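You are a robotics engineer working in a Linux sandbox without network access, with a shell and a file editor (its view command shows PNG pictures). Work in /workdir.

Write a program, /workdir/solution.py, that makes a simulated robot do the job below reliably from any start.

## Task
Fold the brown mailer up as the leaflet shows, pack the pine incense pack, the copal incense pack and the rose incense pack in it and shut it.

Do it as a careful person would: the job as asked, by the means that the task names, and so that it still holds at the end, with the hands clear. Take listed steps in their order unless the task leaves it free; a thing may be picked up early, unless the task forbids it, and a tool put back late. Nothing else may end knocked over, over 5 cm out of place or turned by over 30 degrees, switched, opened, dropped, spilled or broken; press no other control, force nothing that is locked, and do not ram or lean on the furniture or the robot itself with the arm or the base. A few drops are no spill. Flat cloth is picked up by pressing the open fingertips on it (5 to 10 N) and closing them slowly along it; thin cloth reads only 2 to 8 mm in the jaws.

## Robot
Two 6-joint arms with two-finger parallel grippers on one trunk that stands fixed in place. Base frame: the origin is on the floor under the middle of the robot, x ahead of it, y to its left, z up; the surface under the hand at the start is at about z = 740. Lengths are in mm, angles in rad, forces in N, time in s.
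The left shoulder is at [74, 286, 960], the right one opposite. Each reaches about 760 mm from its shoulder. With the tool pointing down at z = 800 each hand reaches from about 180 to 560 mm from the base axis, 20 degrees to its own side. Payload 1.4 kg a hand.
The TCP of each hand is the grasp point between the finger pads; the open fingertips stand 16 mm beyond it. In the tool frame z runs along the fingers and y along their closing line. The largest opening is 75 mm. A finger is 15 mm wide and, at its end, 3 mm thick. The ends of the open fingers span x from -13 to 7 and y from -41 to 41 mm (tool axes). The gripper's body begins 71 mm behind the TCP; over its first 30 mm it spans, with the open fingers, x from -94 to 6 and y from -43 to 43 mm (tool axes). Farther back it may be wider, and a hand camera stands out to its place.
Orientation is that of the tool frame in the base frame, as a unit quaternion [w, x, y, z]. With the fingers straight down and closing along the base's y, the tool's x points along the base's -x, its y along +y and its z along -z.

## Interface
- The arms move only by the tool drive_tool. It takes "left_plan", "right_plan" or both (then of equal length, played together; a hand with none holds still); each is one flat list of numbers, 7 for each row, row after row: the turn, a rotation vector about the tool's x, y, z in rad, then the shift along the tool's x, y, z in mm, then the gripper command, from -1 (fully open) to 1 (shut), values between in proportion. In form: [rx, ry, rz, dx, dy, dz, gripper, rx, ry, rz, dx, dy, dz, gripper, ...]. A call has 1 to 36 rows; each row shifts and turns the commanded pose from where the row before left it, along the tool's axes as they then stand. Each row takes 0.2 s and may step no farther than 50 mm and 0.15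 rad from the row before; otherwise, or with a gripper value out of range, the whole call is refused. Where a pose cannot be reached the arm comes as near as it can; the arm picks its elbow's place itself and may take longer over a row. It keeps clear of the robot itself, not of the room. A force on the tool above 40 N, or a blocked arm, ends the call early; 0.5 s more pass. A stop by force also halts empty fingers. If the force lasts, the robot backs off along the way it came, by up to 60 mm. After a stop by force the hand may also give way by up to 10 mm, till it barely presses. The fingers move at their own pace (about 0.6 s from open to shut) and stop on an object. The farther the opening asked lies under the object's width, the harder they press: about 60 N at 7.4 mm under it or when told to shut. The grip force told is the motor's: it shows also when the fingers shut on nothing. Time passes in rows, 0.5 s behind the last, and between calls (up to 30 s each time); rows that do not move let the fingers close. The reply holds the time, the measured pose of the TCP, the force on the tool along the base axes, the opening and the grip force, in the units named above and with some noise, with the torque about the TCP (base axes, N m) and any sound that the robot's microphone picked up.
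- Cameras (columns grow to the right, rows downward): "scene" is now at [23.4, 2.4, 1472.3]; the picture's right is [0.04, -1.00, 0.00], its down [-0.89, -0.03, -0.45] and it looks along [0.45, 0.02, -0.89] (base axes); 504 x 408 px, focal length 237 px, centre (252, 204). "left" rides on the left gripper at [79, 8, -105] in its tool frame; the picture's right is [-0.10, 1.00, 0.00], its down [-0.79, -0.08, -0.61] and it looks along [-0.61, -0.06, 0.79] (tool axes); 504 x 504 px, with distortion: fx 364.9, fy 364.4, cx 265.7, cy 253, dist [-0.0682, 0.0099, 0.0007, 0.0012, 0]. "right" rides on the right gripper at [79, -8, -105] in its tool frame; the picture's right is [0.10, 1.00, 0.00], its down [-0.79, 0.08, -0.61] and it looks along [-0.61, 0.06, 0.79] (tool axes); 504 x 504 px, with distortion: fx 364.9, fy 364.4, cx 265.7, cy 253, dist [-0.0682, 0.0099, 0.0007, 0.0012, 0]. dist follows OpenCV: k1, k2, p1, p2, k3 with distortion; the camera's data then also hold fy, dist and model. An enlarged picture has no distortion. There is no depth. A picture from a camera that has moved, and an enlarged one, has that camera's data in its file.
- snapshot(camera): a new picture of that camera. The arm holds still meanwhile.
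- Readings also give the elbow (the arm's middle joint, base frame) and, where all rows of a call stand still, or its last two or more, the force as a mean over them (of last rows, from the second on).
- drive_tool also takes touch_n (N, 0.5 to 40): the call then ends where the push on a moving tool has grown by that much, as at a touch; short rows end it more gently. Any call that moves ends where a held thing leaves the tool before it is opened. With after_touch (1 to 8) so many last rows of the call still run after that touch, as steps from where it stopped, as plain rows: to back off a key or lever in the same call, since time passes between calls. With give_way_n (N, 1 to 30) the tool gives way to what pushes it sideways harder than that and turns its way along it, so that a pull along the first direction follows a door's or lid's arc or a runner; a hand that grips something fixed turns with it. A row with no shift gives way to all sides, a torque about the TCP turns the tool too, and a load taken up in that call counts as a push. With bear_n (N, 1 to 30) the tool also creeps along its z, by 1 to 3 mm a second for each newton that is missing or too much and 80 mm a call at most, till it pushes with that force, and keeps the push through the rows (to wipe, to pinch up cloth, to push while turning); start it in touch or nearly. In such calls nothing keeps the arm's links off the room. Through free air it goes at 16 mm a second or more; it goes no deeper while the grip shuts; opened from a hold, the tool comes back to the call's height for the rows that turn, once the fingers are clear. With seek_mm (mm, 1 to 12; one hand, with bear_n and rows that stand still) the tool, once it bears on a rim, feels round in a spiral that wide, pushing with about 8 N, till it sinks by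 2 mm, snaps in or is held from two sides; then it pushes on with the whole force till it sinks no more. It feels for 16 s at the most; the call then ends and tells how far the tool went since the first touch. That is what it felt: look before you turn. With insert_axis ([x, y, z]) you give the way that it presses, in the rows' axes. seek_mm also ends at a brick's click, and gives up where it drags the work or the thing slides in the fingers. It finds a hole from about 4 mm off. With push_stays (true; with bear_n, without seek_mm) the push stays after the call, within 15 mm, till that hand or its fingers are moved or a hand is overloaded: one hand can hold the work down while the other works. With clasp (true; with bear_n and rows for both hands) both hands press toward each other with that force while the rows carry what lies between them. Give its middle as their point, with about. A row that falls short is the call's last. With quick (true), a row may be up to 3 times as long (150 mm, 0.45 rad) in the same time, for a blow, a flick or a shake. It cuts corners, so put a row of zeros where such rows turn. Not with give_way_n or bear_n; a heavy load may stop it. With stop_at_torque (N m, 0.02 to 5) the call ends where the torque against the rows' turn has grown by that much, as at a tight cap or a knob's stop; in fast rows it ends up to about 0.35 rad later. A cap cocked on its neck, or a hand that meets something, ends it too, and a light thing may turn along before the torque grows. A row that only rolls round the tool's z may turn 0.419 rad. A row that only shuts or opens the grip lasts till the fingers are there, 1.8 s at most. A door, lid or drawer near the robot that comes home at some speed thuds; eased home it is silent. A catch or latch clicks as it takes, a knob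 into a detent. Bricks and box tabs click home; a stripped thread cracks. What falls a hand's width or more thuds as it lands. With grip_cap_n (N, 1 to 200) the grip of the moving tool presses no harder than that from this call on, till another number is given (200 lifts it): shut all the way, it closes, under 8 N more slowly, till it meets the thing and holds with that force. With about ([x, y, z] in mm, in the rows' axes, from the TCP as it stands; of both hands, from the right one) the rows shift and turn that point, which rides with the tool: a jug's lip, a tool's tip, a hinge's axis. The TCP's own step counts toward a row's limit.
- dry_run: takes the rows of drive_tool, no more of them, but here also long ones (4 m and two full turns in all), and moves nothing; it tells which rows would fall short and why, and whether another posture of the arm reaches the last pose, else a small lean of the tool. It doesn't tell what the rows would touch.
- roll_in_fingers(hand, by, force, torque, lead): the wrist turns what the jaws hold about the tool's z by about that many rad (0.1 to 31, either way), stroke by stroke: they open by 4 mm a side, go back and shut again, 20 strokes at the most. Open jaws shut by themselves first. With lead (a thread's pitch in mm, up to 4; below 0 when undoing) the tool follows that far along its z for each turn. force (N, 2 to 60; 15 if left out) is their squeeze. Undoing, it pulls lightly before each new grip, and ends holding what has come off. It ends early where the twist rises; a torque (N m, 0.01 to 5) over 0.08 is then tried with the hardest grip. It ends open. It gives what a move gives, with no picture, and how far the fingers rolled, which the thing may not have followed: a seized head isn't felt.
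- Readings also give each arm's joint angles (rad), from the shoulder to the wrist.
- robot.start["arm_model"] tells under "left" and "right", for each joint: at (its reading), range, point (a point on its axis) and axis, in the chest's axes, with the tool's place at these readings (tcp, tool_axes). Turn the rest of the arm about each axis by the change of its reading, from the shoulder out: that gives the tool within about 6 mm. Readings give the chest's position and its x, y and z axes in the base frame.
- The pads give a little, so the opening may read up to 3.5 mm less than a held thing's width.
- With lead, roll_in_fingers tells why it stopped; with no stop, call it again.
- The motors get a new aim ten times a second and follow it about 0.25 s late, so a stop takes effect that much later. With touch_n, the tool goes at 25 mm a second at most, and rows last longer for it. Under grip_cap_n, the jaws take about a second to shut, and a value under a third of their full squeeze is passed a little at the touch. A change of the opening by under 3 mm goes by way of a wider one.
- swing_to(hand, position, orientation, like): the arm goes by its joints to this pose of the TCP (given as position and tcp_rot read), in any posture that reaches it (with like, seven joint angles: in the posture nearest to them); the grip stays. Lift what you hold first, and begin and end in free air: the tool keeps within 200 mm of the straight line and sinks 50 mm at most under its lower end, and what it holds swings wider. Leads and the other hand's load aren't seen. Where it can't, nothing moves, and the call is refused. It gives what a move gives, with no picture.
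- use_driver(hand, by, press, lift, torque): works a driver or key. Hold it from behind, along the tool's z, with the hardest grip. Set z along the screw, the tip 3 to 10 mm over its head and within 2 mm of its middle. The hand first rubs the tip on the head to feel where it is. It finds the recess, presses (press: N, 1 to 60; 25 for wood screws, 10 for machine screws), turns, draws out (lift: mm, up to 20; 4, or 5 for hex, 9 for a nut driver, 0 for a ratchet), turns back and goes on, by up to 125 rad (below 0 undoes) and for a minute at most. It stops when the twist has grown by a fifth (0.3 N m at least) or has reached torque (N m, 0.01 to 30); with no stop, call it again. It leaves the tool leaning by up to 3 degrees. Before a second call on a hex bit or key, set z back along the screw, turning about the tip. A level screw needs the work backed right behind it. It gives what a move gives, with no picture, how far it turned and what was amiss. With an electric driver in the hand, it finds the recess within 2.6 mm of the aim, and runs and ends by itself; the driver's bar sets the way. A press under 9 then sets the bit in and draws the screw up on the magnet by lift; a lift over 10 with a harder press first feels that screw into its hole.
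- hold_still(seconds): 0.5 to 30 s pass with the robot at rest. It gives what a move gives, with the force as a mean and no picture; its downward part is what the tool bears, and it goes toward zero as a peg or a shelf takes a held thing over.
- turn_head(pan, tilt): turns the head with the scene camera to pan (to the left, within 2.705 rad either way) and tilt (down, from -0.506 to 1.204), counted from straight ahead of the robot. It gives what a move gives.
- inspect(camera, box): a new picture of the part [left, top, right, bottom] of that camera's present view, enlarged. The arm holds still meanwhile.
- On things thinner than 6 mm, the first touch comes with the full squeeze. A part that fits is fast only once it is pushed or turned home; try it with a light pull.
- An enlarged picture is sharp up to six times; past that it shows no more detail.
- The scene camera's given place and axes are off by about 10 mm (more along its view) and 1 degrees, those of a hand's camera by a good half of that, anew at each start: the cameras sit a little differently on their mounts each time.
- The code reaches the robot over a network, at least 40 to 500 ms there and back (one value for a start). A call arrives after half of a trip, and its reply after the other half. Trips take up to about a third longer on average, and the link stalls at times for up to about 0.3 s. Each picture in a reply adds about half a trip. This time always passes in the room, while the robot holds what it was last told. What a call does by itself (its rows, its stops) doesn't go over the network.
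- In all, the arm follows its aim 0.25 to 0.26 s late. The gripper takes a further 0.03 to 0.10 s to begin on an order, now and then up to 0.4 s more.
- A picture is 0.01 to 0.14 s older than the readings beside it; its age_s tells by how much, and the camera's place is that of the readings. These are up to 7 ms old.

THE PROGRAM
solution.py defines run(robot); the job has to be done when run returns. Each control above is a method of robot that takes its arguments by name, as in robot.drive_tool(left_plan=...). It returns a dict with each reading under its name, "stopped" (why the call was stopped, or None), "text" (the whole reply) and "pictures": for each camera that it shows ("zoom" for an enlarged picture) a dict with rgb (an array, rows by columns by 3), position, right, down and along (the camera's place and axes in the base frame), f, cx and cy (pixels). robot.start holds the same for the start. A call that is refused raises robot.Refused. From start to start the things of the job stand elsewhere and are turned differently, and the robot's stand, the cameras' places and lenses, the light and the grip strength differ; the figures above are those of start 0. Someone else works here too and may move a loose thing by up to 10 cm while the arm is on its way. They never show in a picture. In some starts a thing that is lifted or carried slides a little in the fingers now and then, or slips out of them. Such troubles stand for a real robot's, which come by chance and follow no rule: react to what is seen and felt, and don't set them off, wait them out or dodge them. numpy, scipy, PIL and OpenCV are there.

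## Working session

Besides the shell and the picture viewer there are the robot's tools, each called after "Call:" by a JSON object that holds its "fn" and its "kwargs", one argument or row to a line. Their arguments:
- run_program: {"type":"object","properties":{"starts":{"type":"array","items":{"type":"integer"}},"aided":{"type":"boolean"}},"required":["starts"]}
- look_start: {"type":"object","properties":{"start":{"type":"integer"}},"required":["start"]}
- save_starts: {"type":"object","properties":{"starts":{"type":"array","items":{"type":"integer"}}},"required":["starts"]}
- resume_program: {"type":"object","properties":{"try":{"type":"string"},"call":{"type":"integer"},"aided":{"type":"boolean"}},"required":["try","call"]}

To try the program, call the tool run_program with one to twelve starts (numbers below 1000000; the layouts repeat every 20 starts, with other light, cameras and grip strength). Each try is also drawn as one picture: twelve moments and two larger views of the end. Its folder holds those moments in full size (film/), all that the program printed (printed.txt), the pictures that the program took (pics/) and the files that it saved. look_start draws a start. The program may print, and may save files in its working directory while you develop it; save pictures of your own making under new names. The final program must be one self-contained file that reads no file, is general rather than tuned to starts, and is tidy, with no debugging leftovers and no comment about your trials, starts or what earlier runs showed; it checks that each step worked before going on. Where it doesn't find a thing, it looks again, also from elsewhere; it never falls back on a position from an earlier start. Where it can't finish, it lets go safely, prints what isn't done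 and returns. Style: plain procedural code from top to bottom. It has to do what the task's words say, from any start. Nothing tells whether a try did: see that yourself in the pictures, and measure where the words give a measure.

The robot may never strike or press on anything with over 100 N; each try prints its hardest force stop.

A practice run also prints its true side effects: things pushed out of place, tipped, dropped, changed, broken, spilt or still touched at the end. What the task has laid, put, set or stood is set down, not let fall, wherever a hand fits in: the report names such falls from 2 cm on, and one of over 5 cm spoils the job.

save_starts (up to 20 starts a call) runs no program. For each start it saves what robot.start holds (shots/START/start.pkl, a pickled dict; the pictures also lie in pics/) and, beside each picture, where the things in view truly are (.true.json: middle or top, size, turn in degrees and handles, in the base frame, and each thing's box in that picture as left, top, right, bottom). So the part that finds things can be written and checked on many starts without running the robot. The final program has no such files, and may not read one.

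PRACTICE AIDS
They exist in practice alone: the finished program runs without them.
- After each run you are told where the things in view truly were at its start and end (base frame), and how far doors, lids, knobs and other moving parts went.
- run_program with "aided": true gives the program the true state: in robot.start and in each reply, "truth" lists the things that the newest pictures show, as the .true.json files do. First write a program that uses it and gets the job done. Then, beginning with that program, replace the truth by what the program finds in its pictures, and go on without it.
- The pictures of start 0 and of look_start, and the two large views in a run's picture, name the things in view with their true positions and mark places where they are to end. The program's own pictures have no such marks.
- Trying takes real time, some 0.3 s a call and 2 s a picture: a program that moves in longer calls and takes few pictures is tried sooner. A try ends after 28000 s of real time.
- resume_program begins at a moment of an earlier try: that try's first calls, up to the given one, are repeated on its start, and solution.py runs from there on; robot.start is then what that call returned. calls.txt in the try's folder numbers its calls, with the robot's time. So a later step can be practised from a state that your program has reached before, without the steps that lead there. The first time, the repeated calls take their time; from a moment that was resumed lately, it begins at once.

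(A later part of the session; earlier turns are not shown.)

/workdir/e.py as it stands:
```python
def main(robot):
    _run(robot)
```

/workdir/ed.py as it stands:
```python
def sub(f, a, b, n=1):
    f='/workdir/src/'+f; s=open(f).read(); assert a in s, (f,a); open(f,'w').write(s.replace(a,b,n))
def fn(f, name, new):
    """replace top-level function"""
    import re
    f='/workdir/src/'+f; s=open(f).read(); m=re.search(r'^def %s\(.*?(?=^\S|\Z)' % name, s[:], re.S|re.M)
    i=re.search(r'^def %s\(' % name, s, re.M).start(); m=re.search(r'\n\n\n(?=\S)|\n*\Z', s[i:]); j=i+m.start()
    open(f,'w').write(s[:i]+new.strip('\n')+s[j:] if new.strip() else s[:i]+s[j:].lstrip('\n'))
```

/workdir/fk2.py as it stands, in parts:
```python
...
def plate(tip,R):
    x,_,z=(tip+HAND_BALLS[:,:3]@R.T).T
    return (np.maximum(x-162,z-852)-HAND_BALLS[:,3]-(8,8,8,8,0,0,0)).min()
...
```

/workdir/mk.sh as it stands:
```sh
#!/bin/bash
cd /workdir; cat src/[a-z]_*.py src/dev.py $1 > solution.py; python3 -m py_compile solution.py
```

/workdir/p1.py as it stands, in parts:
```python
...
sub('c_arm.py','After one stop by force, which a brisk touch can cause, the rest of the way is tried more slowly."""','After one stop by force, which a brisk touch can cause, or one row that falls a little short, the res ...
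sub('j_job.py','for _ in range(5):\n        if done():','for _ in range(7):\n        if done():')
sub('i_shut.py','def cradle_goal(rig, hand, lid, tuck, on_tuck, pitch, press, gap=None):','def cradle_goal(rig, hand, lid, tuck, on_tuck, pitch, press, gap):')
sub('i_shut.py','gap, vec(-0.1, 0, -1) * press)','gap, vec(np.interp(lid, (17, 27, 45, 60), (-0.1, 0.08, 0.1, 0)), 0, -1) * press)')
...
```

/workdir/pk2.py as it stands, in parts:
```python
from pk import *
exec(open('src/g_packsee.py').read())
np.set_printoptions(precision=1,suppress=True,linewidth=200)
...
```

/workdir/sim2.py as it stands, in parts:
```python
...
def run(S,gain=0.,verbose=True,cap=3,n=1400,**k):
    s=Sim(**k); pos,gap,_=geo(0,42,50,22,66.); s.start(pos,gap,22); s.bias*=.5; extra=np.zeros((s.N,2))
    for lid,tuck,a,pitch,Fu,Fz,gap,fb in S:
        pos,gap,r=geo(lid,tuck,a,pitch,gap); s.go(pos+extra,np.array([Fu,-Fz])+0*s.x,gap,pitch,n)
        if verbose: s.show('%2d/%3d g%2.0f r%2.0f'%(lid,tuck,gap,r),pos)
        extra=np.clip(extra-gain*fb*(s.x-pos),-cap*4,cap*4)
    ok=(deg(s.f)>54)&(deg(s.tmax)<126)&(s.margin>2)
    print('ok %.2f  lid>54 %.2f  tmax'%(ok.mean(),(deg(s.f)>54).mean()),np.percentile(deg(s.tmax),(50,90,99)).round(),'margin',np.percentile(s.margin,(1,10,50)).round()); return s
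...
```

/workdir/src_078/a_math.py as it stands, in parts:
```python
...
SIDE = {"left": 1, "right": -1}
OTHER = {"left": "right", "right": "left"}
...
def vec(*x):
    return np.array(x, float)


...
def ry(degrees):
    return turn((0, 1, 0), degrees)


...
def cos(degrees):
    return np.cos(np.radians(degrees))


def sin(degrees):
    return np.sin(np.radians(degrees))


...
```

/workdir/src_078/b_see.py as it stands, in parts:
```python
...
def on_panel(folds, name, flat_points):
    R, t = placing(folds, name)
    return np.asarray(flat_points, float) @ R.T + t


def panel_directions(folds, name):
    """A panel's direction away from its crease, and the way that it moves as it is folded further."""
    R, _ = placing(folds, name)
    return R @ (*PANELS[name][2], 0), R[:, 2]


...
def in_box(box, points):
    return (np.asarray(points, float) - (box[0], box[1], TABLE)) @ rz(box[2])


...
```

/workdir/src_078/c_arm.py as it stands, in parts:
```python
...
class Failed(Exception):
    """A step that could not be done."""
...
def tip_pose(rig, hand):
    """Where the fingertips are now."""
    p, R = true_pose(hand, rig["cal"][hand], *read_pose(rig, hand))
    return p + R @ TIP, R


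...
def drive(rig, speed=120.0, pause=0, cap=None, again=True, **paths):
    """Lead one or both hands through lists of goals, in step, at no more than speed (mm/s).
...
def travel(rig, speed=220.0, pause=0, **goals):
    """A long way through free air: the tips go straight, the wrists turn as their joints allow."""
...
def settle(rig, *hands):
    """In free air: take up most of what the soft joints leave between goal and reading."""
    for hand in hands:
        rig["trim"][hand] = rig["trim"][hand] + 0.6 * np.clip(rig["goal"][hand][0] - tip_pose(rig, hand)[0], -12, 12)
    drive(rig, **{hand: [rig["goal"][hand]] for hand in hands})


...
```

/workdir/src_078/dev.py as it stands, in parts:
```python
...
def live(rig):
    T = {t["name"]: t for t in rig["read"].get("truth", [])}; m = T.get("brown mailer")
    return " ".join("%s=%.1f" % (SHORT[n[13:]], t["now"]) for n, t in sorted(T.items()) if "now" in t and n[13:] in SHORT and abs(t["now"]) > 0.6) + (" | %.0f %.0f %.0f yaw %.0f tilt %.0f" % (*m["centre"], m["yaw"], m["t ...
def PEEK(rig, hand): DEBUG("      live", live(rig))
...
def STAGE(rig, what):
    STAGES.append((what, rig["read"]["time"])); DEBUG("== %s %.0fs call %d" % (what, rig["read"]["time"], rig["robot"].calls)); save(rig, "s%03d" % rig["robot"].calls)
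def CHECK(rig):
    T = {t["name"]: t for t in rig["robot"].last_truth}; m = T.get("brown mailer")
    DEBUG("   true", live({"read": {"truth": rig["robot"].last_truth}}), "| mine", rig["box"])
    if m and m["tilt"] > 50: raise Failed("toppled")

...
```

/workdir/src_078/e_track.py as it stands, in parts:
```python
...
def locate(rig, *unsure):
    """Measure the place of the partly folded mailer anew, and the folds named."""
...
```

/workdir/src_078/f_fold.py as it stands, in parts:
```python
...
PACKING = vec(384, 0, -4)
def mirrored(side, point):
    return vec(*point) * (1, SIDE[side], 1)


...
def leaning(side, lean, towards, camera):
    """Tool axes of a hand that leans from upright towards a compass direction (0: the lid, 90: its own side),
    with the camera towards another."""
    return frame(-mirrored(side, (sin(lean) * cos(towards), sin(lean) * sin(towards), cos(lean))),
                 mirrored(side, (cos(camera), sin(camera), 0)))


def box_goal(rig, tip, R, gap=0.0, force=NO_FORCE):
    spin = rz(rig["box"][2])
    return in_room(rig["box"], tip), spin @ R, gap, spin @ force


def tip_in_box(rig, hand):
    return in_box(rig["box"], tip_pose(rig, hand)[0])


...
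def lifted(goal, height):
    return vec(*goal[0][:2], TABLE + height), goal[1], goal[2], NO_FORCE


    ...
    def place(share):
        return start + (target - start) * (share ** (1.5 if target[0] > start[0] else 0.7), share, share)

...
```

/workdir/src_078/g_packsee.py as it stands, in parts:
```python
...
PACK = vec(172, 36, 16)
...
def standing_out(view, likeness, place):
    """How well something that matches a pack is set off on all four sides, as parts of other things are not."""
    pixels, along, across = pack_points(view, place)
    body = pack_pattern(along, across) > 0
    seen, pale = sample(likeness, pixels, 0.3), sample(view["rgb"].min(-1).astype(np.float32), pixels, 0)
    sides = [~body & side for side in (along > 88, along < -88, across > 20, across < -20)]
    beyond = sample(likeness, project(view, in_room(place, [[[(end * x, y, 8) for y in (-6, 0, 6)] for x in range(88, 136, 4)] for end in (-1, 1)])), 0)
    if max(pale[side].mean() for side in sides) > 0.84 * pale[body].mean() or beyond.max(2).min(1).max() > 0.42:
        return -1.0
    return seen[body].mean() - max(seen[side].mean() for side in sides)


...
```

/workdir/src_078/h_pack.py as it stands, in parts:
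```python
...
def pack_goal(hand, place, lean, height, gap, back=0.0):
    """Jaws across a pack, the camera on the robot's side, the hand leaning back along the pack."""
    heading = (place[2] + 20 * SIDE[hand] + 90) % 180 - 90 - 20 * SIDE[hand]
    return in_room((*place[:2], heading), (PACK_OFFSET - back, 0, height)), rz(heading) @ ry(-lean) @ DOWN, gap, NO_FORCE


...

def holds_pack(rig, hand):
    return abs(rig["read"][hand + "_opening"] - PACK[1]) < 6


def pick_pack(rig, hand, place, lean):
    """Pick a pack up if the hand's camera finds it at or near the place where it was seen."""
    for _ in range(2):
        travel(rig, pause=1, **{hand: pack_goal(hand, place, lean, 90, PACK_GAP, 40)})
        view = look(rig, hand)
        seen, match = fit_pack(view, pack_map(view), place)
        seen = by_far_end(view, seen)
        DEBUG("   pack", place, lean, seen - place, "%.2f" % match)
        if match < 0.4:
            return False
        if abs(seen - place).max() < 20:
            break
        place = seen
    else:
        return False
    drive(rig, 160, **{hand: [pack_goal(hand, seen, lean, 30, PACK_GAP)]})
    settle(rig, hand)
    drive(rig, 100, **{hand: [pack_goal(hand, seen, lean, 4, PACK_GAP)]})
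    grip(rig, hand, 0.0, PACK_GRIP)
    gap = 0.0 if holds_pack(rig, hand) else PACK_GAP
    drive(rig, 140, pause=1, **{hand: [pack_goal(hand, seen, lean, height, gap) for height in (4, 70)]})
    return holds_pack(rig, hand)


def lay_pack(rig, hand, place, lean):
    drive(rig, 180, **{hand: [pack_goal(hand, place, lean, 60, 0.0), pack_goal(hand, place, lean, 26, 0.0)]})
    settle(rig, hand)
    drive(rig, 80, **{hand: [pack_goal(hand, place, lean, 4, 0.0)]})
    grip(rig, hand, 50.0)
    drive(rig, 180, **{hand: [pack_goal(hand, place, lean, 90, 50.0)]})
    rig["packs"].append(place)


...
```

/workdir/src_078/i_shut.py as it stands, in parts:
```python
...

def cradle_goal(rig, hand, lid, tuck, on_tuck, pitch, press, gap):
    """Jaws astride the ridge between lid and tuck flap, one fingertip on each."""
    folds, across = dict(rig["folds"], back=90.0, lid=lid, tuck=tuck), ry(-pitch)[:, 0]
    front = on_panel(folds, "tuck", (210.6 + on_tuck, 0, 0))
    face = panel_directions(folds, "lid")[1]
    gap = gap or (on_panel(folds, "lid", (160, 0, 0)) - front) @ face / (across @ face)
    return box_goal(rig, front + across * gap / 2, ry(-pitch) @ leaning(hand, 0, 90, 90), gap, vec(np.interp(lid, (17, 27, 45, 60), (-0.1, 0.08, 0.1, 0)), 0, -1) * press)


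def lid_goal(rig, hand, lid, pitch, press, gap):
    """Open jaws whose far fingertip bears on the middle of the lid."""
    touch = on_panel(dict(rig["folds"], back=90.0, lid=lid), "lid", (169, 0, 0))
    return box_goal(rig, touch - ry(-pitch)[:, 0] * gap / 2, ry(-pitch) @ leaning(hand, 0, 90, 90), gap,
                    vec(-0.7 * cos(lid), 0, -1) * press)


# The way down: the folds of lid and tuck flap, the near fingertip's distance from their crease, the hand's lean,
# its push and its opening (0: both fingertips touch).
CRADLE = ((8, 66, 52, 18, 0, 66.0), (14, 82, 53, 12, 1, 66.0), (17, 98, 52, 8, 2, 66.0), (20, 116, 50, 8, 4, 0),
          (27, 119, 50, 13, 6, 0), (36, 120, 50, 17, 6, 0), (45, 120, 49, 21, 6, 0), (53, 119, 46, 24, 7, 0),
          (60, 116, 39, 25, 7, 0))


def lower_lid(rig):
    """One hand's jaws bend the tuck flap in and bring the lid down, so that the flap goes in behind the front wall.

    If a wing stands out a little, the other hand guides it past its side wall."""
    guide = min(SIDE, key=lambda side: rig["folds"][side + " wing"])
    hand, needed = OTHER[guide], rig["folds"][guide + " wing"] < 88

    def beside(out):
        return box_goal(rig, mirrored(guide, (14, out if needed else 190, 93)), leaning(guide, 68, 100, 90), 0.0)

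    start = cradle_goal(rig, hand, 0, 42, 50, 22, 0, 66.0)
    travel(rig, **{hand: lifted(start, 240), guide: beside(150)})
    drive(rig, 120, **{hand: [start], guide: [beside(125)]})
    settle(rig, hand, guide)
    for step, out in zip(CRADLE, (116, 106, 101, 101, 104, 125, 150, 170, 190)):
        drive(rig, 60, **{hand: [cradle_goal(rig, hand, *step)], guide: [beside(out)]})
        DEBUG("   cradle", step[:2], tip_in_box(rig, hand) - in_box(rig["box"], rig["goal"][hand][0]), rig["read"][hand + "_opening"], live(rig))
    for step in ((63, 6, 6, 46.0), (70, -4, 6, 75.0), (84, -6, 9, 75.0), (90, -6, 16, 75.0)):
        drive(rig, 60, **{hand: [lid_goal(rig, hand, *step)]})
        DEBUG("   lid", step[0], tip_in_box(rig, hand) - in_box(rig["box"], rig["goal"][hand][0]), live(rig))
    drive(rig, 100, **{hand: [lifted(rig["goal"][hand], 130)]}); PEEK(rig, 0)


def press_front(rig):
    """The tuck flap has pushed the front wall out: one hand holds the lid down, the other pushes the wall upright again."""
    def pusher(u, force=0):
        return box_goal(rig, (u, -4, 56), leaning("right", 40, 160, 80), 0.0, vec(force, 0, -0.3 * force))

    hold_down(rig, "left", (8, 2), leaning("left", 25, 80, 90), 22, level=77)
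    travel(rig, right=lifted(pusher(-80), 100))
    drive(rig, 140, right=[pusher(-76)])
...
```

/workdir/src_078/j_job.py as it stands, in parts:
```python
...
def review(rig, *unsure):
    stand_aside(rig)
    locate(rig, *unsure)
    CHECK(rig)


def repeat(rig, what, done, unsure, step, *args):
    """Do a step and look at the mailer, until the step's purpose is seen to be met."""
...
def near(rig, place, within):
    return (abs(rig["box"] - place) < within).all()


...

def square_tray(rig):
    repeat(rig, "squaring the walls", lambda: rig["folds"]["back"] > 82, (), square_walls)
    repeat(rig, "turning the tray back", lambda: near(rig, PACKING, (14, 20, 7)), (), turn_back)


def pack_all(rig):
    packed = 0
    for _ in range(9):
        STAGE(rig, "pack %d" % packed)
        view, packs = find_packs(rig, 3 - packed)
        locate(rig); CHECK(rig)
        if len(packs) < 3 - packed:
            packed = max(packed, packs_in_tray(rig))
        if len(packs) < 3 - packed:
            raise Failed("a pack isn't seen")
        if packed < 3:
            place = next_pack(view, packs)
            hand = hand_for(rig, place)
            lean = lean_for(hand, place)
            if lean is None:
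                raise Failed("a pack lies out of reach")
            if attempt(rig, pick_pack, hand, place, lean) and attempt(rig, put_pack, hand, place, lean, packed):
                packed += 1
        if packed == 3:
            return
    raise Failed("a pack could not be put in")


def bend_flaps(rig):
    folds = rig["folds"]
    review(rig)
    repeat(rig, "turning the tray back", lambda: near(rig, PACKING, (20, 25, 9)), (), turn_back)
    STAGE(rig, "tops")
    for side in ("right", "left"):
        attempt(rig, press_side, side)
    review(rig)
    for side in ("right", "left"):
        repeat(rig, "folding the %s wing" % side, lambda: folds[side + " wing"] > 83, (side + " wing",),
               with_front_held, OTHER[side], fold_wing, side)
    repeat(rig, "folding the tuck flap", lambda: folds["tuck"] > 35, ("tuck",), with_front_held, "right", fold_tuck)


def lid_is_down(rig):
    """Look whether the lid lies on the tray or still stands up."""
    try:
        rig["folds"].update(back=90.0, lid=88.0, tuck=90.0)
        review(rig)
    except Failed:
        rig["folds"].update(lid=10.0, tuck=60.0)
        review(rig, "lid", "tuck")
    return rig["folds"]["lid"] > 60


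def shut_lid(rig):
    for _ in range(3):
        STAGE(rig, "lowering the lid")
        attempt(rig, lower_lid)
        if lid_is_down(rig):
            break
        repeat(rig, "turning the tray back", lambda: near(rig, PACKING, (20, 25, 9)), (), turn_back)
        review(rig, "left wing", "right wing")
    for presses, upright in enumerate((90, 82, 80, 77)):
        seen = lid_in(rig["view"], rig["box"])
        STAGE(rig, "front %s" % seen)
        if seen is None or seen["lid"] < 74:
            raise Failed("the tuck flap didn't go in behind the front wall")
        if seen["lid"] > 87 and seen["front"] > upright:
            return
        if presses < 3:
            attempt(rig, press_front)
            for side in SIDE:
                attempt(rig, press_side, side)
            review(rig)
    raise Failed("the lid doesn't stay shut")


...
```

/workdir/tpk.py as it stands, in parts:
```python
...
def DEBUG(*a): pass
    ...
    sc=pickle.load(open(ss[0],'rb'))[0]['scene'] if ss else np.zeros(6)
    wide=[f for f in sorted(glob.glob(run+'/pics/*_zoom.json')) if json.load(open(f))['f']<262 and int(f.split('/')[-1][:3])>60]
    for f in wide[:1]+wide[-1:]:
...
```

```bash
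cd /workdir && sed -i "s/\['f'\]<262/['f']<400/" tpk.py && time python3 tpk.py | cut -c1-200
```

```text
075_start121 079 ok 0.77 0.82 0.74 0.43 | soft
075_start121 435 ok 0.85 0.75 | soft
075_start122 074 ok 0.88 0.74 0.70 0.36 0.40 | soft
075_start122 397 ok 0.89 0.77 | soft
075_start124 077 ok 0.71 0.82 0.75 0.40 | soft
075_start124 417 ok 0.71 0.42 0.70 | soft
075_start127 077 ok 0.80 0.83 0.41 0.72 | soft [675. 223.  69.] 0.38 p0.88 b0.18
075_start127 095 ok 0.81 0.81 0.41 0.72 | soft [675. 223.  69.] 0.38 p0.87 b0.17
075_start128 077 ok 0.75 0.74 0.71 0.33 | soft
075_start128 404 ok 0.76 0.70 0.33 | soft
075_start131 076 ok 0.90 0.76 0.74 0.34 0.37 0.37 | soft
075_start131 458 ok 0.91 0.65 | soft
075_start132 074 ok 0.86 0.76 0.71 0.34 0.36 | soft
075_start132 429 ok 0.78 0.72 0.34 0.31 | soft
075_start133 078 ok 0.84 0.80 0.73 0.31 0.37 | soft [ 714. -666.   -1.] 0.48 p0.87 b0.00
075_start133 419 ok 0.85 0.64 | soft [ 712. -665.   -1.] 0.51 p0.84 b0.00
075_start134 075 ok 0.93 0.87 0.79 0.41 0.48 | soft [610. 189. -89.] 0.41 p0.92 b1.00
075_start134 438 ok 0.93 0.42 0.76 | soft
075_start135 076 ok 0.92 0.86 0.50 0.76 | soft [612. 195.  75.] 0.40 p0.83 b0.45
075_start135 402 ok 0.93 0.43 0.41 0.39 | soft
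075_start136 074 ok 0.81 0.76 0.75 0.36 | soft [667. 210.  75.] 0.39 p0.85 b0.32
075_start136 413 ok 0.76 0.37 0.74 0.39 | soft
075_start137 074 ok 0.72 0.76 0.71 0.31 0.37 | soft
075_start137 482 ok 0.71 0.71 0.34 | soft [ 698. -672.   -3.] 0.41 p0.88 b0.00
077_start127 077 ok 0.80 0.83 0.41 0.72 | soft [675. 223.  69.] 0.38 p0.88 b0.25
077_start127 399 ok 0.80 0.40 0.75 | soft [678. 222.  70.] 0.39 p0.84 b0.51
077_start137 074 ok 0.72 0.76 0.71 0.31 0.37 | soft
077_start137 121 ok 0.65 0.76 0.60 0.33 0.37 | soft
077_start140 074 ok 0.77 0.80 0.74 0.33 0.36 | soft
077_start140 470 ok 0.82 0.70 0.31 | soft [ 647. -582.   -2.] 0.41 p0.87 b0.00
077_start141 074 ok 0.88 0.79 0.74 0.37 | soft [ 626. -472.   -0.] 0.42 p1.12 b0.25
077_start141 411 ok 0.90 0.75 | soft [ 625. -472.   -1.] 0.44 p1.11 b0.23
077_start142 078 ok 0.87 0.72 0.65 0.36 0.37 | soft
077_start142 096 ok 0.86 0.68 0.72 0.35 0.36 | soft
077_start143 078 ok 0.83 0.77 0.76 0.40 | soft
077_start143 425 ok 0.76 0.42 0.76 | soft [691. 204.  72.] 0.39 p0.89 b0.63
077_start145 076 ok 0.86 0.72 0.70 0.31 0.31 | soft
077_start145 429 ok 0.87 0.59 0.36 | soft
077_start146 077 ok 0.92 0.87 0.77 0.43 | soft [ 659. -489.   -1.] 0.41 p1.10 b0.00 [656. 272. -89.] 0.37 p0.93 b1.00
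077_start146 458 ok 0.89 0.42 0.79 | soft [ 661. -488.   -2.] 0.43 p1.09 b0.12
077_start148 075 ok 0.76 0.87 0.33 0.77 | soft [651. 226. -88.] 0.40 p0.96 b0.89
077_start148 406 ok 0.76 0.39 0.77 | soft [660. 249.  74.] 0.39 p0.87 b0.39
077_start152 074 ok 0.87 0.84 0.72 0.37 0.35 | soft
077_start152 444 ok 0.82 0.34 0.73 | soft [617. -41.  86.] 0.39 p0.75 b0.95 [622.  79. -90.] 0.43 p0.75 b0.51
077_start154 078 ok 0.87 0.72 0.74 0.33 | soft
077_start154 436 ok 0.63 0.48 0.57 0.33 0.37 0.36 | soft
077_start159 075 ok 0.88 0.82 0.75 0.34 0.39 | soft
077_start159 433 ok 0.90 0.37 0.69 0.39 | soft
078_start157 078 ok 0.73 0.79 0.72 0.32 0.37 | soft
078_start157 081 ok 0.77 0.71 0.31 0.38 | soft [ 574. -450.  -19.] 0.72 p0.86 b0.30
078_start162 074 ok 0.85 0.73 0.64 0.36 0.39 0.33 | soft
078_start162 092 ok 0.86 0.77 0.73 0.36 0.39 0.35 | soft
078_start166 074 ok 0.93 0.84 0.75 | soft [659.  40. -86.] 0.39 p0.68 b0.80 [ 691. -461.   -0.] 0.38 p1.17 b0.28
078_start166 407 ok 0.90 0.36 0.73 | soft [ 683. -462.    1.] 0.39 p1.15 b0.31
078_start167 075 ok 0.85 0.84 0.76 | soft [648. -49. -92.] 0.37 p0.71 b0.99 [672. 238.  69.] 0.41 p0.90 b0.43
078_start167 402 ok 0.81 0.41 0.76 | soft [675. 240.  70.] 0.41 p0.85 b0.47
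078_start168 078 ok 0.77 0.81 0.75 0.37 0.34 | soft
078_start168 405 ok 0.76 0.76 0.40 | soft
078_start169 078 ok 0.87 0.71 0.74 0.38 0.37 | soft
078_start169 443 ok 0.89 0.31 0.73 | soft
078_start170 078 ok 0.87 0.82 0.75 0.35 0.35 | soft
078_start170 435 ok 0.88 0.39 0.69 | soft
078_start173 078 ok 0.75 0.81 0.71 0.35 0.36 | soft
078_start173 426 ok 0.77 0.31 0.73 | soft [ 714. -670.   -3.] 0.41 p0.96 b0.00 [655.  29. -86.] 0.37 p0.78 b0.84
078_start174 074 ok 0.91 0.74 0.78 0.39 | soft
078_start174 486 ok 0.66 0.44 | soft
078_start175 074 ok 0.90 0.82 0.73 0.39 0.39 | soft
078_start175 414 ok 0.91 0.39 0.66 0.40 | soft
078_start176 074 ok 0.81 0.80 0.74 0.41 | soft
078_start176 416 ok 0.79 0.42 0.70 | soft
078_start178 148 ok 0.89 0.85 0.75 0.38 | soft
078_start178 469 ok 0.90 0.75 0.39 | soft
real	0m44.735s
user	0m43.784s
sys	0m0.187s
```

```bash
cd /workdir && cat > s2b.py <<'E'
from sim2 import *
def S(t=114,dp=0,a=0,t0=3): return [(8,66,52,18,0,0,66.,0),(14,82,53,14,0,1,66.,0),(17,98,53,14,0,2.5,66.,0),(20,t-t0,52+a,16+dp*.3,.6,4.5,0,1),(25,t,52+a,21+dp*.6,.8,5,0,1),(31,t,52+a,26+dp,1,5.2,0,1),(37,t,51+a,31+dp,1,5.4,0,1),(43,t,50+a,35+dp,1.2,5.6,0,1),(49,t,47+a,38+dp,1.2,5.8,0,1),(55,t-1,43+a,40+dp,1,5.8,0,1),(61,t-3,39+a,40+dp,.5,5.8,0,1)]
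for t,dp,g in ((114,0,1.),(116,0,1.),(116,-5,1.),(118,-5,1.),(116,-5,.7),(116,-9,1.)):
    print(t,dp,g,end=' '); s=run(S(t,dp,t0=t-111),g,False,mu=(.25,.7),n=1600); print('   box',np.percentile(s.b,(1,50,99)).round())
run(S(116,-5,t0=5),1.,True,mu=(.25,.7),n=1600)
E
python3 s2b.py
```

```text
114 0 1.0 ok 0.95  lid>54 1.00  tmax [114. 119. 122.] margin [-0.  3. 10.]
   box [ 0.  1. 13.]
116 0 1.0 ok 1.00  lid>54 1.00  tmax [116. 121. 125.] margin [ 3.  6. 13.]
   box [ 0.  0. 14.]
116 -5 1.0 ok 1.00  lid>54 1.00  tmax [117. 122. 125.] margin [ 2.  6. 13.]
   box [ 0.  0. 12.]
118 -5 1.0 ok 0.96  lid>54 1.00  tmax [119. 124. 128.] margin [ 4.  9. 16.]
   box [ 0.  0. 12.]
116 -5 0.7 ok 0.95  lid>54 1.00  tmax [117. 122. 126.] margin [ 0.  6. 13.]
   box [ 0.  0. 11.]
116 -9 1.0 ok 0.97  lid>54 0.99  tmax [117. 122. 126.] margin [ 2.  7. 14.]
   box [ 0.  0. 11.]
 8/ 66 g66 r126 lid    5   6   8 |tuck   56  58  60 |lag u    5   7  11  z    5   8  10 |F -0.3 -0.8 |a   45  50  55 |r  129 133 137 |box    0   0   0
14/ 82 g66 r101 lid   10  12  13 |tuck   73  75  77 |lag u    4   7  10  z    7   9  12 |F 0.0 -2.4 |a   44  50  55 |r  105 109 112 |box    0   0   0
17/ 98 g66 r83 lid   13  15  18 |tuck   91  93  95 |lag u    1   3   7  z    5   7  10 |F 0.8 -3.8 |a   44  50  55 |r   85  89  92 |box    0   0   0
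20/111 g51 r70 lid   15  18  24 |tuck  102 109 115 |lag u   -3   2   5  z    0   4   9 |F 1.5 -5.0 |a   46  51  54 |r   68  73  79 |box    0   0   0
25/116 g49 r65 lid   19  26  33 |tuck  110 115 122 |lag u   -5  -0   4  z   -4  -0   2 |F 1.7 -5.4 |a   48  52  56 |r   59  64  68 |box    0   0   0
31/116 g50 r62 lid   25  31  38 |tuck  108 114 123 |lag u   -2  -0   3  z   -2  -0   2 |F 1.9 -5.5 |a   48  52  57 |r   58  62  66 |box    0   0   5
37/116 g49 r62 lid   30  37  44 |tuck  106 115 122 |lag u   -2   0   3  z   -2   0   2 |F 1.9 -5.7 |a   48  52  56 |r   58  62  66 |box    0   0   9
43/116 g48 r61 lid   36  42  48 |tuck  105 115 122 |lag u   -3   1   2  z   -1   1   3 |F 2.3 -6.3 |a   47  51  56 |r   57  62  66 |box    0   0   9
49/116 g46 r60 lid   41  49  56 |tuck  104 114 122 |lag u   -4  -1   4  z   -3  -0   5 |F 2.3 -6.7 |a   43  48  53 |r   56  61  66 |box    0   0   9
55/115 g44 r60 lid   48  56  60 |tuck  103 111 119 |lag u   -4  -2   6  z   -3  -2   5 |F 2.5 -6.5 |a   40  43  49 |r   57  62  67 |box    0   0   9
61/113 g42 r60 lid   60  63  66 |tuck   98 106 114 |lag u   -5  -3   1  z   -3  -2  -1 |F 2.7 -6.2 |a   36  39  41 |r   57  62  67 |box    0   0  10
ok 1.00  lid>54 1.00  tmax [117. 122. 125.] margin [ 2.  6. 13.]
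```

```bash
cd /workdir && cat > /tmp/e1.py <<'E'
from ed import *
fn('i_shut.py','cradle_goal','''def cradle_goal(rig, hand, lid, tuck, on_tuck, pitch, gap, backwards=0.0, press=0.0):
    """Jaws astride the ridge between lid and tuck flap, one fingertip on each."""
    folds, across = dict(rig["folds"], back=90.0, lid=lid, tuck=tuck), ry(-pitch)[:, 0]
    front = on_panel(folds, "tuck", (210.6 + on_tuck, 0, 0))
    face = panel_directions(folds, "lid")[1]
    gap = gap or (on_panel(folds, "lid", (160, 0, 0)) - front) @ face / (across @ face)
    return box_goal(rig, front + across * gap / 2, ry(-pitch) @ leaning(hand, 0, 90, 90), gap, vec(backwards, 0, -press))
''')
sub('i_shut.py','"lid", (169, 0, 0))','"lid", (178, 0, 0))')
sub('i_shut.py','"""Open jaws whose far fingertip bears on the middle of the lid."""','"""Open jaws whose far fingertip bears on the lid."""')
s=open('src/i_shut.py').read()
a=s.index('# The way down'); b=s.index('def lower_lid')
s=s[:a]+'''# The way down: the folds of lid and tuck flap, the near fingertip's distance from their crease, the hand's lean,
# its opening (0: both fingertips touch) and its push (backwards, downwards).
CRADLE = ((8, 66, 52, 18, 66.0, 0, 0), (14, 82, 53, 14, 66.0, 0, 1), (17, 98, 53, 14, 66.0, 0, 2.5), (20, 111, 52, 14.5, 0, 0.6, 4.5),
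          (25, 116, 52, 18, 0, 0.8, 5), (31, 116, 52, 21, 0, 1, 5.2), (37, 116, 51, 26, 0, 1, 5.4), (43, 116, 50, 30, 0, 1.2, 5.6),
          (49, 116, 47, 33, 0, 1.2, 5.8), (55, 115, 43, 35, 0, 1, 5.8), (61, 113, 39, 35, 0, 0.5, 5.8))


'''+s[b:]
open('src/i_shut.py','w').write(s)
fn('i_shut.py','lower_lid','''def lower_lid(rig):
    """One hand's jaws bend the tuck flap in and bring the lid down, so that the flap goes in behind the front wall.

    What the soft arm lacks after a step is added to the next. If a wing stands out a little, the other hand guides it."""
    wings = {side: rig["folds"][side + " wing"] for side in SIDE}
    guide = "right" if wings["right"] < min(wings["left"], 88) else "left"
    hand = OTHER[guide]

    def beside(out):
        return box_goal(rig, mirrored(guide, (14, out if wings[guide] < 88 else 190, 93)), leaning(guide, 68, 100, 90), 0.0)

    start = cradle_goal(rig, hand, 0, 42, 50, 22, 66.0)
    travel(rig, **{hand: lifted(start, 240), guide: beside(150)})
    drive(rig, 120, **{hand: [start], guide: [beside(125)]})
    settle(rig, hand, guide)
    settled, extra = rig["trim"][hand], np.zeros(3)
    for step in CRADLE:
        rig["trim"][hand] = settled + extra
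        out = np.interp(step[0], (8, 14, 17, 20, 27, 36, 60), (116, 106, 102, 102, 104, 125, 190))
        drive(rig, 60, **{hand: [cradle_goal(rig, hand, *step)], guide: [beside(out)]})
        DEBUG("   cradle", step[:2], tip_in_box(rig, hand) - in_box(rig["box"], rig["goal"][hand][0]), rig["read"][hand + "_opening"], live(rig))
        if step[0] >= 20:
            extra = np.clip(extra + rig["goal"][hand][0] - tip_pose(rig, hand)[0], (-12, -4, -12), (12, 4, 12))
    for step in ((64, 20, 6, 48.0), (68, 4, 6, 60.0), (74, -4, 6, 75.0), (84, -6, 9, 75.0), (90, -6, 16, 75.0)):
        extra = extra * (0.5, 0.5, 1)
        rig["trim"][hand] = settled + extra
        drive(rig, 60, **{hand: [lid_goal(rig, hand, *step)]})
        DEBUG("   lid", step[0], tip_in_box(rig, hand) - in_box(rig["box"], rig["goal"][hand][0]), live(rig))
    drive(rig, 100, **{hand: [lifted(rig["goal"][hand], 130)]}); PEEK(rig, 0)
''')
sub('g_packsee.py','''    if max(pale[side].mean() for side in sides) > 0.84 * pale[body].mean() or beyond.max(2).min(1).max() > 0.42:
        return -1.0
    return seen[body].mean() - max(seen[side].mean() for side in sides)''','''    if beyond.max(2).min(1).max() > 0.42:
        return -1.0
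    on_pale_ground = max(pale[side].mean() for side in sides) > 0.84 * pale[body].mean()
    return seen[body].mean() - max(seen[side].mean() for side in sides) - 0.3 * on_pale_ground''')
sub('h_pack.py','''def holds_pack(''','''def off_plate(place):
    """A pack's place, moved ahead as far as it takes to lift it past the robot's plate."""
    return place + (max(186 + PACK[0] / 2 * abs(cos(place[2])) + PACK[1] / 2 * abs(sin(place[2])) - place[0], 0), 0, 0)


def holds_pack(''')
sub('h_pack.py','''[pack_goal(hand, seen, lean, height, gap) for height in (4, 70)]''','''[pack_goal(hand, at, lean, height, gap) for at, height in ((seen, 4), (seen, 30), (off_plate(seen), 36), (off_plate(seen), 70))]''')
sub('h_pack.py','''[pack_goal(hand, place, lean, 60, 0.0), pack_goal(hand, place, lean, 26, 0.0)]''','''[pack_goal(hand, at, lean, height, 0.0) for at, height in ((off_plate(place), 60), (off_plate(place), 34), (place, 28))]''')
fn('j_job.py','lid_is_down','''def lid_is_down(rig):
    """Look whether the lid lies on the tray or still stands up."""
    box, folds = rig["box"], rig["folds"]
    try:
        folds.update(back=90.0, lid=88.0, tuck=90.0)
        review(rig, "lid", "tuck")
        if 55 < folds["lid"] < 100 and near(rig, box, (30, 30, 10)):
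            folds.update(lid=88.0, tuck=90.0)
            return True
    except Failed:
        pass
    rig["box"] = box
    folds.update(back=90.0, lid=10.0, tuck=60.0)
    locate(rig, "lid", "tuck")
    return folds["lid"] > 55
''')
sub('j_job.py','''        if lid_is_down(rig):
            break
        repeat(rig, "turning the tray back", lambda: near(rig, PACKING, (20, 25, 9)), (), turn_back)
        review(rig, "left wing", "right wing")
''','''        if lid_is_down(rig):
            break
        if rig["folds"]["lid"] > 24 or not near(rig, PACKING, (70, 70, 20)):
            raise Failed("the tuck flap didn't go in behind the front wall")
        locate(rig, "left wing", "right wing")
    else:
        raise Failed("the lid didn't come down")
''')
sub('j_job.py','''def square_tray(rig):
    repeat(rig, "squaring the walls", lambda: rig["folds"]["back"] > 82, (), square_walls)
    repeat(rig, "turning the tray back", lambda: near(rig, PACKING, (14, 20, 7)), (), turn_back)
''','''def keep_in_reach(rig, within=(20, 25, 9)):
    repeat(rig, "turning the tray back", lambda: near(rig, PACKING, within), (), turn_back)


def square_tray(rig):
    repeat(rig, "squaring the walls", lambda: rig["folds"]["back"] > 82, (), square_walls)
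    keep_in_reach(rig, (14, 20, 7))
''')
sub('j_job.py','''    repeat(rig, "turning the tray back", lambda: near(rig, PACKING, (20, 25, 9)), (), turn_back)
    STAGE(rig, "tops")''','''    keep_in_reach(rig)
    STAGE(rig, "tops")''')
sub('j_job.py','''        locate(rig); CHECK(rig)
        if len(packs) < 3 - packed:
            packed''','''        locate(rig); CHECK(rig)
        if not near(rig, PACKING, (30, 40, 12)):
            keep_in_reach(rig)
            continue
        if len(packs) < 3 - packed:
            packed''')
E
PYTHONPATH=. python3 /tmp/e1.py && ./mk.sh ef.py && time python3 fake.py 300 -20 0 0 | tail -30 | cut -c1-200; cat ef.py; sed -n 1,141p src/a_math.py | grep -n "HAND_BALLS" -A5 | head -20
```

```text
== pack 2 467
== tops 496
  ?? travel:631 press_side:1732 | rpanel 1 rail/tuck @9/13
== folding the right wing 518
  ?? fold_wing:1784 with_front_held:1754 | rpanel 2 finger73/right wing @3/4
  ?? grip:619 fold_wing:1785 | rpanel 2 rail/right wing @0/2
  ?? fold_wing:1787 with_front_held:1754 | rpanel 2 finger66/right wing @0/6
== folding the left wing 548
  ?? travel:631 fold_wing:1780 | lreach -2 J4 @14/15
  ?? fold_wing:1781 with_front_held:1754 | lreach -2 J4 @0/1
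  ?? fold_wing:1784 with_front_held:1754 | lpanel 2 finger73/left wing @3/4
  ?? grip:619 fold_wing:1785 | lpanel 2 rail/left wing @0/2
  ?? fold_wing:1787 with_front_held:1754 | lpanel 2 finger73/left wing @0/6
  ?? fold_wing:1790 with_front_held:1754 | lreach 3 J6 @1/2
  ?? with_front_held:1756 attempt:1915 | lreach 3 J6 @0/9
  ?? stand_aside:999 review:1922 | lreach 3 J6 @0/2
== folding the tuck flap 579
  ?? fold_tuck:1814 with_front_held:1754 | lreach 5 J5 @2/10
  ?? fold_tuck:1814 with_front_held:1754 | lreach -15 J4 @8/10
== lowering the lid 618
  ?? travel:631 lower_lid:1860 | lreach -0 J6 @17/18
  ?? lower_lid:1861 attempt:1915 | lreach -0 J6 @1/2
  ?? lower_lid:1867 attempt:1915 | lreach -0 J6 @0/2; rpanel -1 finger59/tuck @1/2
  ?? lower_lid:1867 attempt:1915 | lreach -0 J6 @0/1
  ?? lower_lid:1874 attempt:1915 | lreach -0 J6 @0/4; rpanel -0 rail/tuck @3/4
  ?? lower_lid:1874 attempt:1915 | lreach -0 J6 @0/2; rpanel -5 rail/tuck @1/2
  ?? stand_aside:999 review:1922 | lreach -0 J6 @0/5
== front {'lid': 92, 'front': 81} 650
== front {'lid': 92, 'front': 90} 689
fake ok, 689 s, 379 calls
def main(robot):
    rig = cached(robot)
    for _, stage in JOB[1:]: stage(rig)
107:HAND_BALLS = np.array([(x, y, -102, 17) for x in (-8, -80) for y in (-30, 30)]
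108-                      + [(85, 0, -129, 22), (-44, 0, -150, 32), (-44, 0, -185, 45)], float)
109-
110-
111-def room_margin(tip, R):
112-    """How far the hand is from the table and from the robot's own plate, which overhangs the table."""
113:    x, _, z = (tip + HAND_BALLS[:, :3] @ R.T).T
114:    return (np.minimum(np.maximum(x - 162, z - 852), z - TABLE) - HAND_BALLS[:, 3]).min()
115-
116-
117-def links_at(hand, q):
118-    R, t, links = np.eye(3), shoulder(hand), []
119-    for point, axis, angle in zip(JOINT_POINT, JOINT_AXIS, q):
real	0m46.978s
user	0m46.699s
sys	0m0.100s
```

```bash
cd /workdir && ./mk.sh e.py && cp -r src src_079
```

```text
(no output)
```

Call:
{"fn": "run_program", "kwargs": {
  "starts": [177,180,181,183,184,185,186,188,191,192,194,199],
  "aided": true
}}

```text
start 177: the program ran to its end; ended at 892 s after 528 calls; force stops 4, the hardest at 40 N; side effects: none; picture: runs/079_start177/film.png
truly, at the start (base frame, mm): brown mailer middle [315.0, -191.0, 741.0], turned -76.0 degrees; pine incense pack middle [414.0, 185.0, 748.0], turned -110.0 degrees; brown mailer inside top [319.0, -190.0, 743.0], turned -76.0 degrees; copal incense pack middle [526.0, -356.0, 748.0], turned -90.0 degrees; rose incense pack middle [563.0, -463.0, 748.0], turned 71.0 degrees; brown mailer left wall top middle [269.0, -9.0, 741.0], turned to -0.0 degrees (shut 90.0, open 0.0); brown mailer left outer wall middle [278.0, -46.0, 741.0], turned to -0.0 degrees (shut 90.0, open 0.0); brown mailer left inner wall middle [260.0, 28.0, 741.0], turned to -0.0 degrees (shut 90.0, open 0.0); brown mailer left back ear middle [362.0, -44.0, 741.0], turned to 0.0 degrees (shut 90.0, open 0.0); brown mailer left front ear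 middle [204.0, -84.0, 741.0], turned to -0.0 degrees (shut 90.0, open 0.0); brown mailer left lid wing middle [442.0, -27.0, 741.0], turned to 0.0 degrees (shut 90.0, open 0.0); brown mailer back wall middle [395.0, -171.0, 741.0], turned to -0.0 degrees (shut 90.0, open 0.0); brown mailer right front ear middle [267.0, -337.0, 741.0], turned to -0.0 degrees (shut 90.0, open 0.0); brown mailer front wall middle [234.0, -211.0, 741.0], turned to -0.0 degrees (shut 90.0, open 0.0); brown mailer right outer wall middle [351.0, -335.0, 741.0], turned to -0.0 degrees (shut 90.0, open 0.0); brown mailer right wall top middle [360.0, -373.0, 741.0], turned to -0.0 degrees (shut 90.0, open 0.0)
truly, at the end (base frame, mm): brown mailer middle [394.0, -4.0, 741.0], turned -94.0 degrees; pine incense pack middle [400.0, -10.0, 751.0], turned 176.0 degrees; brown mailer right wall top middle [386.0, -114.0, 813.0], turned to 87.7 degrees (shut 90.0, open 0.0); brown mailer left wall top middle [401.0, 106.0, 813.0], turned to 87.2 degrees (shut 90.0, open 0.0); blue t-shirt middle [489.0, 490.0, 742.0], its own corners (two of the hem, then the upper outer ends) [[229.0, 672.0, 742.0], [229.0, 308.0, 743.0], [616.0, 216.0, 743.0], [616.0, 765.0, 743.0]], the middle of its top edge [713.0, 490.0, 742.0], 100% lying open; brown mailer left front ear middle [371.0, 108.0, 777.0], turned to 89.4 degrees (shut 90.0, open 0.0); brown mailer right outer wall middle [386.0, -118.0, 777.0], turned to 89.6 degrees (shut 90.0, open 0.0); brown mailer right front ear middle [356.0, -112.0, 777.0], turned to 89.4 degrees (shut 90.0, open 0.0); brown mailer left outer wall middle [401.0, 109.0, 777.0], turned to 89.6 degrees (shut 90.0, open 0.0); brown mailer right inner wall middle [387.0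, -110.0, 778.0], turned to 91.7 degrees (shut 90.0, open 0.0); brown mailer right lid wing middle [390.0, -106.0, 785.0], turned to 91.4 degrees (shut 90.0, open 0.0); brown mailer left inner wall middle [401.0, 102.0, 778.0], turned to 92.2 degrees (shut 90.0, open 0.0); brown mailer left lid wing middle [403.0, 96.0, 785.0], turned to 92.9 degrees (shut 90.0, open 0.0); mould wall middle [346.0, -605.0, 763.0], turned -90.0 degrees; mould wall middle [315.0, -605.0, 763.0], turned -90.0 degrees; mould wall middle [377.0, -605.0, 763.0], turned -90.0 degrees
truly, parts that move: brown mailer left wall top turns from 90 (shut) to 0 (open) degrees: -0 at the start, -1.9 to 88.6 on the way, 87.2 at the end; brown mailer left outer wall turns from 90 (shut) to 0 (open) degrees: -0 at the start, -0.1 to 90.1 on the way, 89.6 at the end; brown mailer left inner wall turns from 90 (shut) to 0 (open) degrees: -0 at the start, -0 to 147.8 on the way, 92.2 at the end; brown mailer left back ear turns from 90 (shut) to 0 (open) degrees: 0 at the start, -0.1 to 118.5 on the way, 89.4 at the end; brown mailer left front ear turns from 90 (shut) to 0 (open) degrees: -0 at the start, -0 to 111.6 on the way, 89.4 at the end; brown mailer left lid wing turns from 90 (shut) to 0 (open) degrees: 0 at the start, 0 to 172 on the way, 92.9 at the end; brown mailer back wall turns from 90 (shut) to 0 (open) degrees: -0 at the start, -0.4 to 105.8 on the way, 91 at the end; brown mailer right front ear turns from 90 (shut) to 0 (open) degrees: -0 at the start, -0 to 111.3 on the way, 89.4 at the end
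The mailer is folded, packed and shut.

start 180: the program ran to its end; ended at 1016 s after 518 calls; force stops 4, the hardest at 40 N; side effects: none; picture: runs/079_start180/film.png
truly, at the start (base frame, mm): brown mailer middle [307.0, -18.0, 741.0], turned -89.0 degrees; pine incense pack middle [286.0, 317.0, 748.0], turned -98.0 degrees; brown mailer inside top [311.0, -18.0, 743.0], turned -89.0 degrees; copal incense pack middle [499.0, -243.0, 748.0], turned -89.0 degrees; rose incense pack middle [408.0, -350.0, 748.0], turned 74.0 degrees; brown mailer left front ear middle [224.0, 112.0, 741.0], turned to -0.0 degrees (shut 90.0, open 0.0); brown mailer front wall middle [224.0, -19.0, 741.0], turned to -0.0 degrees (shut 90.0, open 0.0); brown mailer left outer wall middle [305.0, 131.0, 741.0], turned to -0.0 degrees (shut 90.0, open 0.0); brown mailer left wall top middle [305.0, 170.0, 741.0], turned to -0.0 degrees (shut 90.0, open 0.0); brown mailer left back ear middle [387.0, 114.0, 741.0], turned to 0.0 degrees (shut 90.0, open 0.0); brown mailer back wall middle [390.0, -17.0, 741.0], turned to -0.0 degrees (shut 90.0, open 0.0); brown mailer right inner wall middle [309.0, -243.0, 741.0], turned to -0.0 degrees (shut 90.0, open 0.0); brown mailer right wall top middle [309.0, -205.0, 741.0], turned to -0.0 degrees (shut 90.0, open 0.0); brown mailer left inner wall middle [304.0, 208.0, 741.0], turned to -0.0 degrees (shut 90.0, open 0.0); brown mailer right outer wall middle [309.0, -167.0, 741.0], turned to -0.0 degrees (shut 90.0, open 0.0); brown mailer right back ear middle [390.0, -147.0, 741.0], turned to 0.0 degrees (shut 90.0, open 0.0)
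truly, at the end (base frame, mm): brown mailer middle [379.0, 3.0, 741.0], turned -95.0 degrees; pine incense pack middle [388.0, 10.0, 751.0], turned 175.0 degrees; mould wall middle [327.0, -505.0, 763.0], turned -90.0 degrees; mould wall middle [358.0, -505.0, 763.0], turned -90.0 degrees; mould wall middle [296.0, -505.0, 763.0], turned -90.0 degrees; mould wall middle [265.0, -505.0, 763.0], turned -90.0 degrees; rammer middle [396.0, -505.0, 771.0], turned -90.0 degrees; parts rack middle [370.0, -505.0, 749.0], turned -90.0 degrees; rammer middle [436.0, -505.0, 771.0], turned -90.0 degrees; brown mailer left wall top middle [388.0, 113.0, 813.0], turned to 88.7 degrees (shut 90.0, open 0.0); brown mailer right wall top middle [371.0, -106.0, 813.0], turned to 87.2 degrees (shut 90.0, open 0.0); rammer middle [476.0, -505.0, 771.0], turned -90.0 degrees; brown mailer left outer wall middle [388.0, 117.0, 777.0], turned to 89.6 degrees (shut 90.0, open 0.0); brown mailer right outer wall middle [370.0, -110.0, 777.0], turned to 89.6 degrees (shut 90.0, open 0.0); brown mailer right front ear middle [341.0, -104.0, 777.0], turned to 89.4 degrees (shut 90.0, open 0.0); brown mailer left inner wall middle [388.0, 110.0, 778.0], turned to 90.7 degrees (shut 90.0, open 0.0)
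truly, parts that move: brown mailer left front ear turns from 90 (shut) to 0 (open) degrees: -0 at the start, -0 to 112 on the way, 89.4 at the end; brown mailer front wall turns from 90 (shut) to 0 (open) degrees: -0 at the start, -0 to 109.8 on the way, 84.9 at the end; brown mailer left outer wall turns from 90 (shut) to 0 (open) degrees: -0 at the start, -0.2 to 90.1 on the way, 89.6 at the end; brown mailer left wall top turns from 90 (shut) to 0 (open) degrees: -0 at the start, -3 to 89.3 on the way, 88.7 at the end; brown mailer left back ear turns from 90 (shut) to 0 (open) degrees: 0 at the start, -0.1 to 117.7 on the way, 89.4 at the end; brown mailer back wall turns from 90 (shut) to 0 (open) degrees: -0 at the start, -0.5 to 107.9 on the way, 91.1 at the end; brown mailer right inner wall turns from 90 (shut) to 0 (open) degrees: -0 at the start, -0 to 144.5 on the way, 92.2 at the end; brown mailer right wall top turns from 90 (shut) to 0 (open) degrees: -0 at the start, -3.2 to 89.4 on the way, 87.2 at the end
The mailer is folded, packed and shut.

start 181: the program ran to its end; ended at 991 s after 515 calls; force stops 1, the hardest at 40 N; side effects: none; picture: runs/079_start181/film.png
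truly, at the start (base frame, mm): brown mailer middle [293.0, 69.0, 741.0], turned -98.0 degrees; pine incense pack middle [364.0, 391.0, 748.0], turned -75.0 degrees; brown mailer inside top [297.0, 69.0, 743.0], turned -98.0 degrees; copal incense pack middle [475.0, -159.0, 748.0], turned -84.0 degrees; rose incense pack middle [424.0, -254.0, 748.0], turned 80.0 degrees; brown mailer right back ear middle [355.0, -72.0, 741.0], turned to 0.0 degrees (shut 90.0, open 0.0); brown mailer right outer wall middle [272.0, -78.0, 741.0], turned to -0.0 degrees (shut 90.0, open 0.0); brown mailer right wall top middle [266.0, -116.0, 741.0], turned to -0.0 degrees (shut 90.0, open 0.0); brown mailer right inner wall middle [261.0, -154.0, 741.0], turned to -0.0 degrees (shut 90.0, open 0.0); brown mailer right lid wing middle [437.0, -81.0, 741.0], turned to 0.0 degrees (shut 90.0, open 0.0); brown mailer right front ear middle [194.0, -48.0, 741.0], turned to -0.0 degrees (shut 90.0, open 0.0); brown mailer back wall middle [376.0, 58.0, 741.0], turned to -0.0 degrees (shut 90.0, open 0.0); brown mailer left outer wall middle [315.0, 217.0, 741.0], turned to -0.0 degrees (shut 90.0, open 0.0); brown mailer lid middle [456.0, 46.0, 741.0], turned to -0.0 degrees (shut 90.0, open 0.0); brown mailer left back ear middle [393.0, 187.0, 741.0], turned to 0.0 degrees (shut 90.0, open 0.0); brown mailer left front ear middle [232.0, 211.0, 741.0], turned to -0.0 degrees (shut 90.0, open 0.0)
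truly, at the end (base frame, mm): brown mailer middle [380.0, 1.0, 741.0], turned -94.0 degrees; pine incense pack middle [394.0, 7.0, 751.0], turned 173.0 degrees; copal incense pack middle [382.0, 0.0, 767.0], turned -9.0 degrees; rose incense pack middle [382.0, -5.0, 783.0], turned 171.0 degrees; mould wall middle [327.0, -405.0, 763.0], turned -90.0 degrees; mould wall middle [358.0, -405.0, 763.0], turned -90.0 degrees; mould wall middle [296.0, -405.0, 763.0], turned -90.0 degrees; rammer middle [396.0, -405.0, 771.0], turned -90.0 degrees; mould wall middle [265.0, -405.0, 763.0], turned -90.0 degrees; parts rack middle [370.0, -405.0, 749.0], turned -90.0 degrees; rammer middle [436.0, -405.0, 771.0], turned -90.0 degrees; rammer middle [476.0, -405.0, 771.0], turned -90.0 degrees; brown mailer right wall top middle [373.0, -109.0, 813.0], turned to 88.9 degrees (shut 90.0, open 0.0); brown mailer left wall top middle [387.0, 111.0, 813.0], turned to 86.0 degrees (shut 90.0, open 0.0); brown mailer right outer wall middle [372.0, -113.0, 777.0], turned to 89.6 degrees (shut 90.0, open 0.0); brown mailer left front ear middle [357.0, 112.0, 778.0], turned to 89.4 degrees (shut 90.0, open 0.0)
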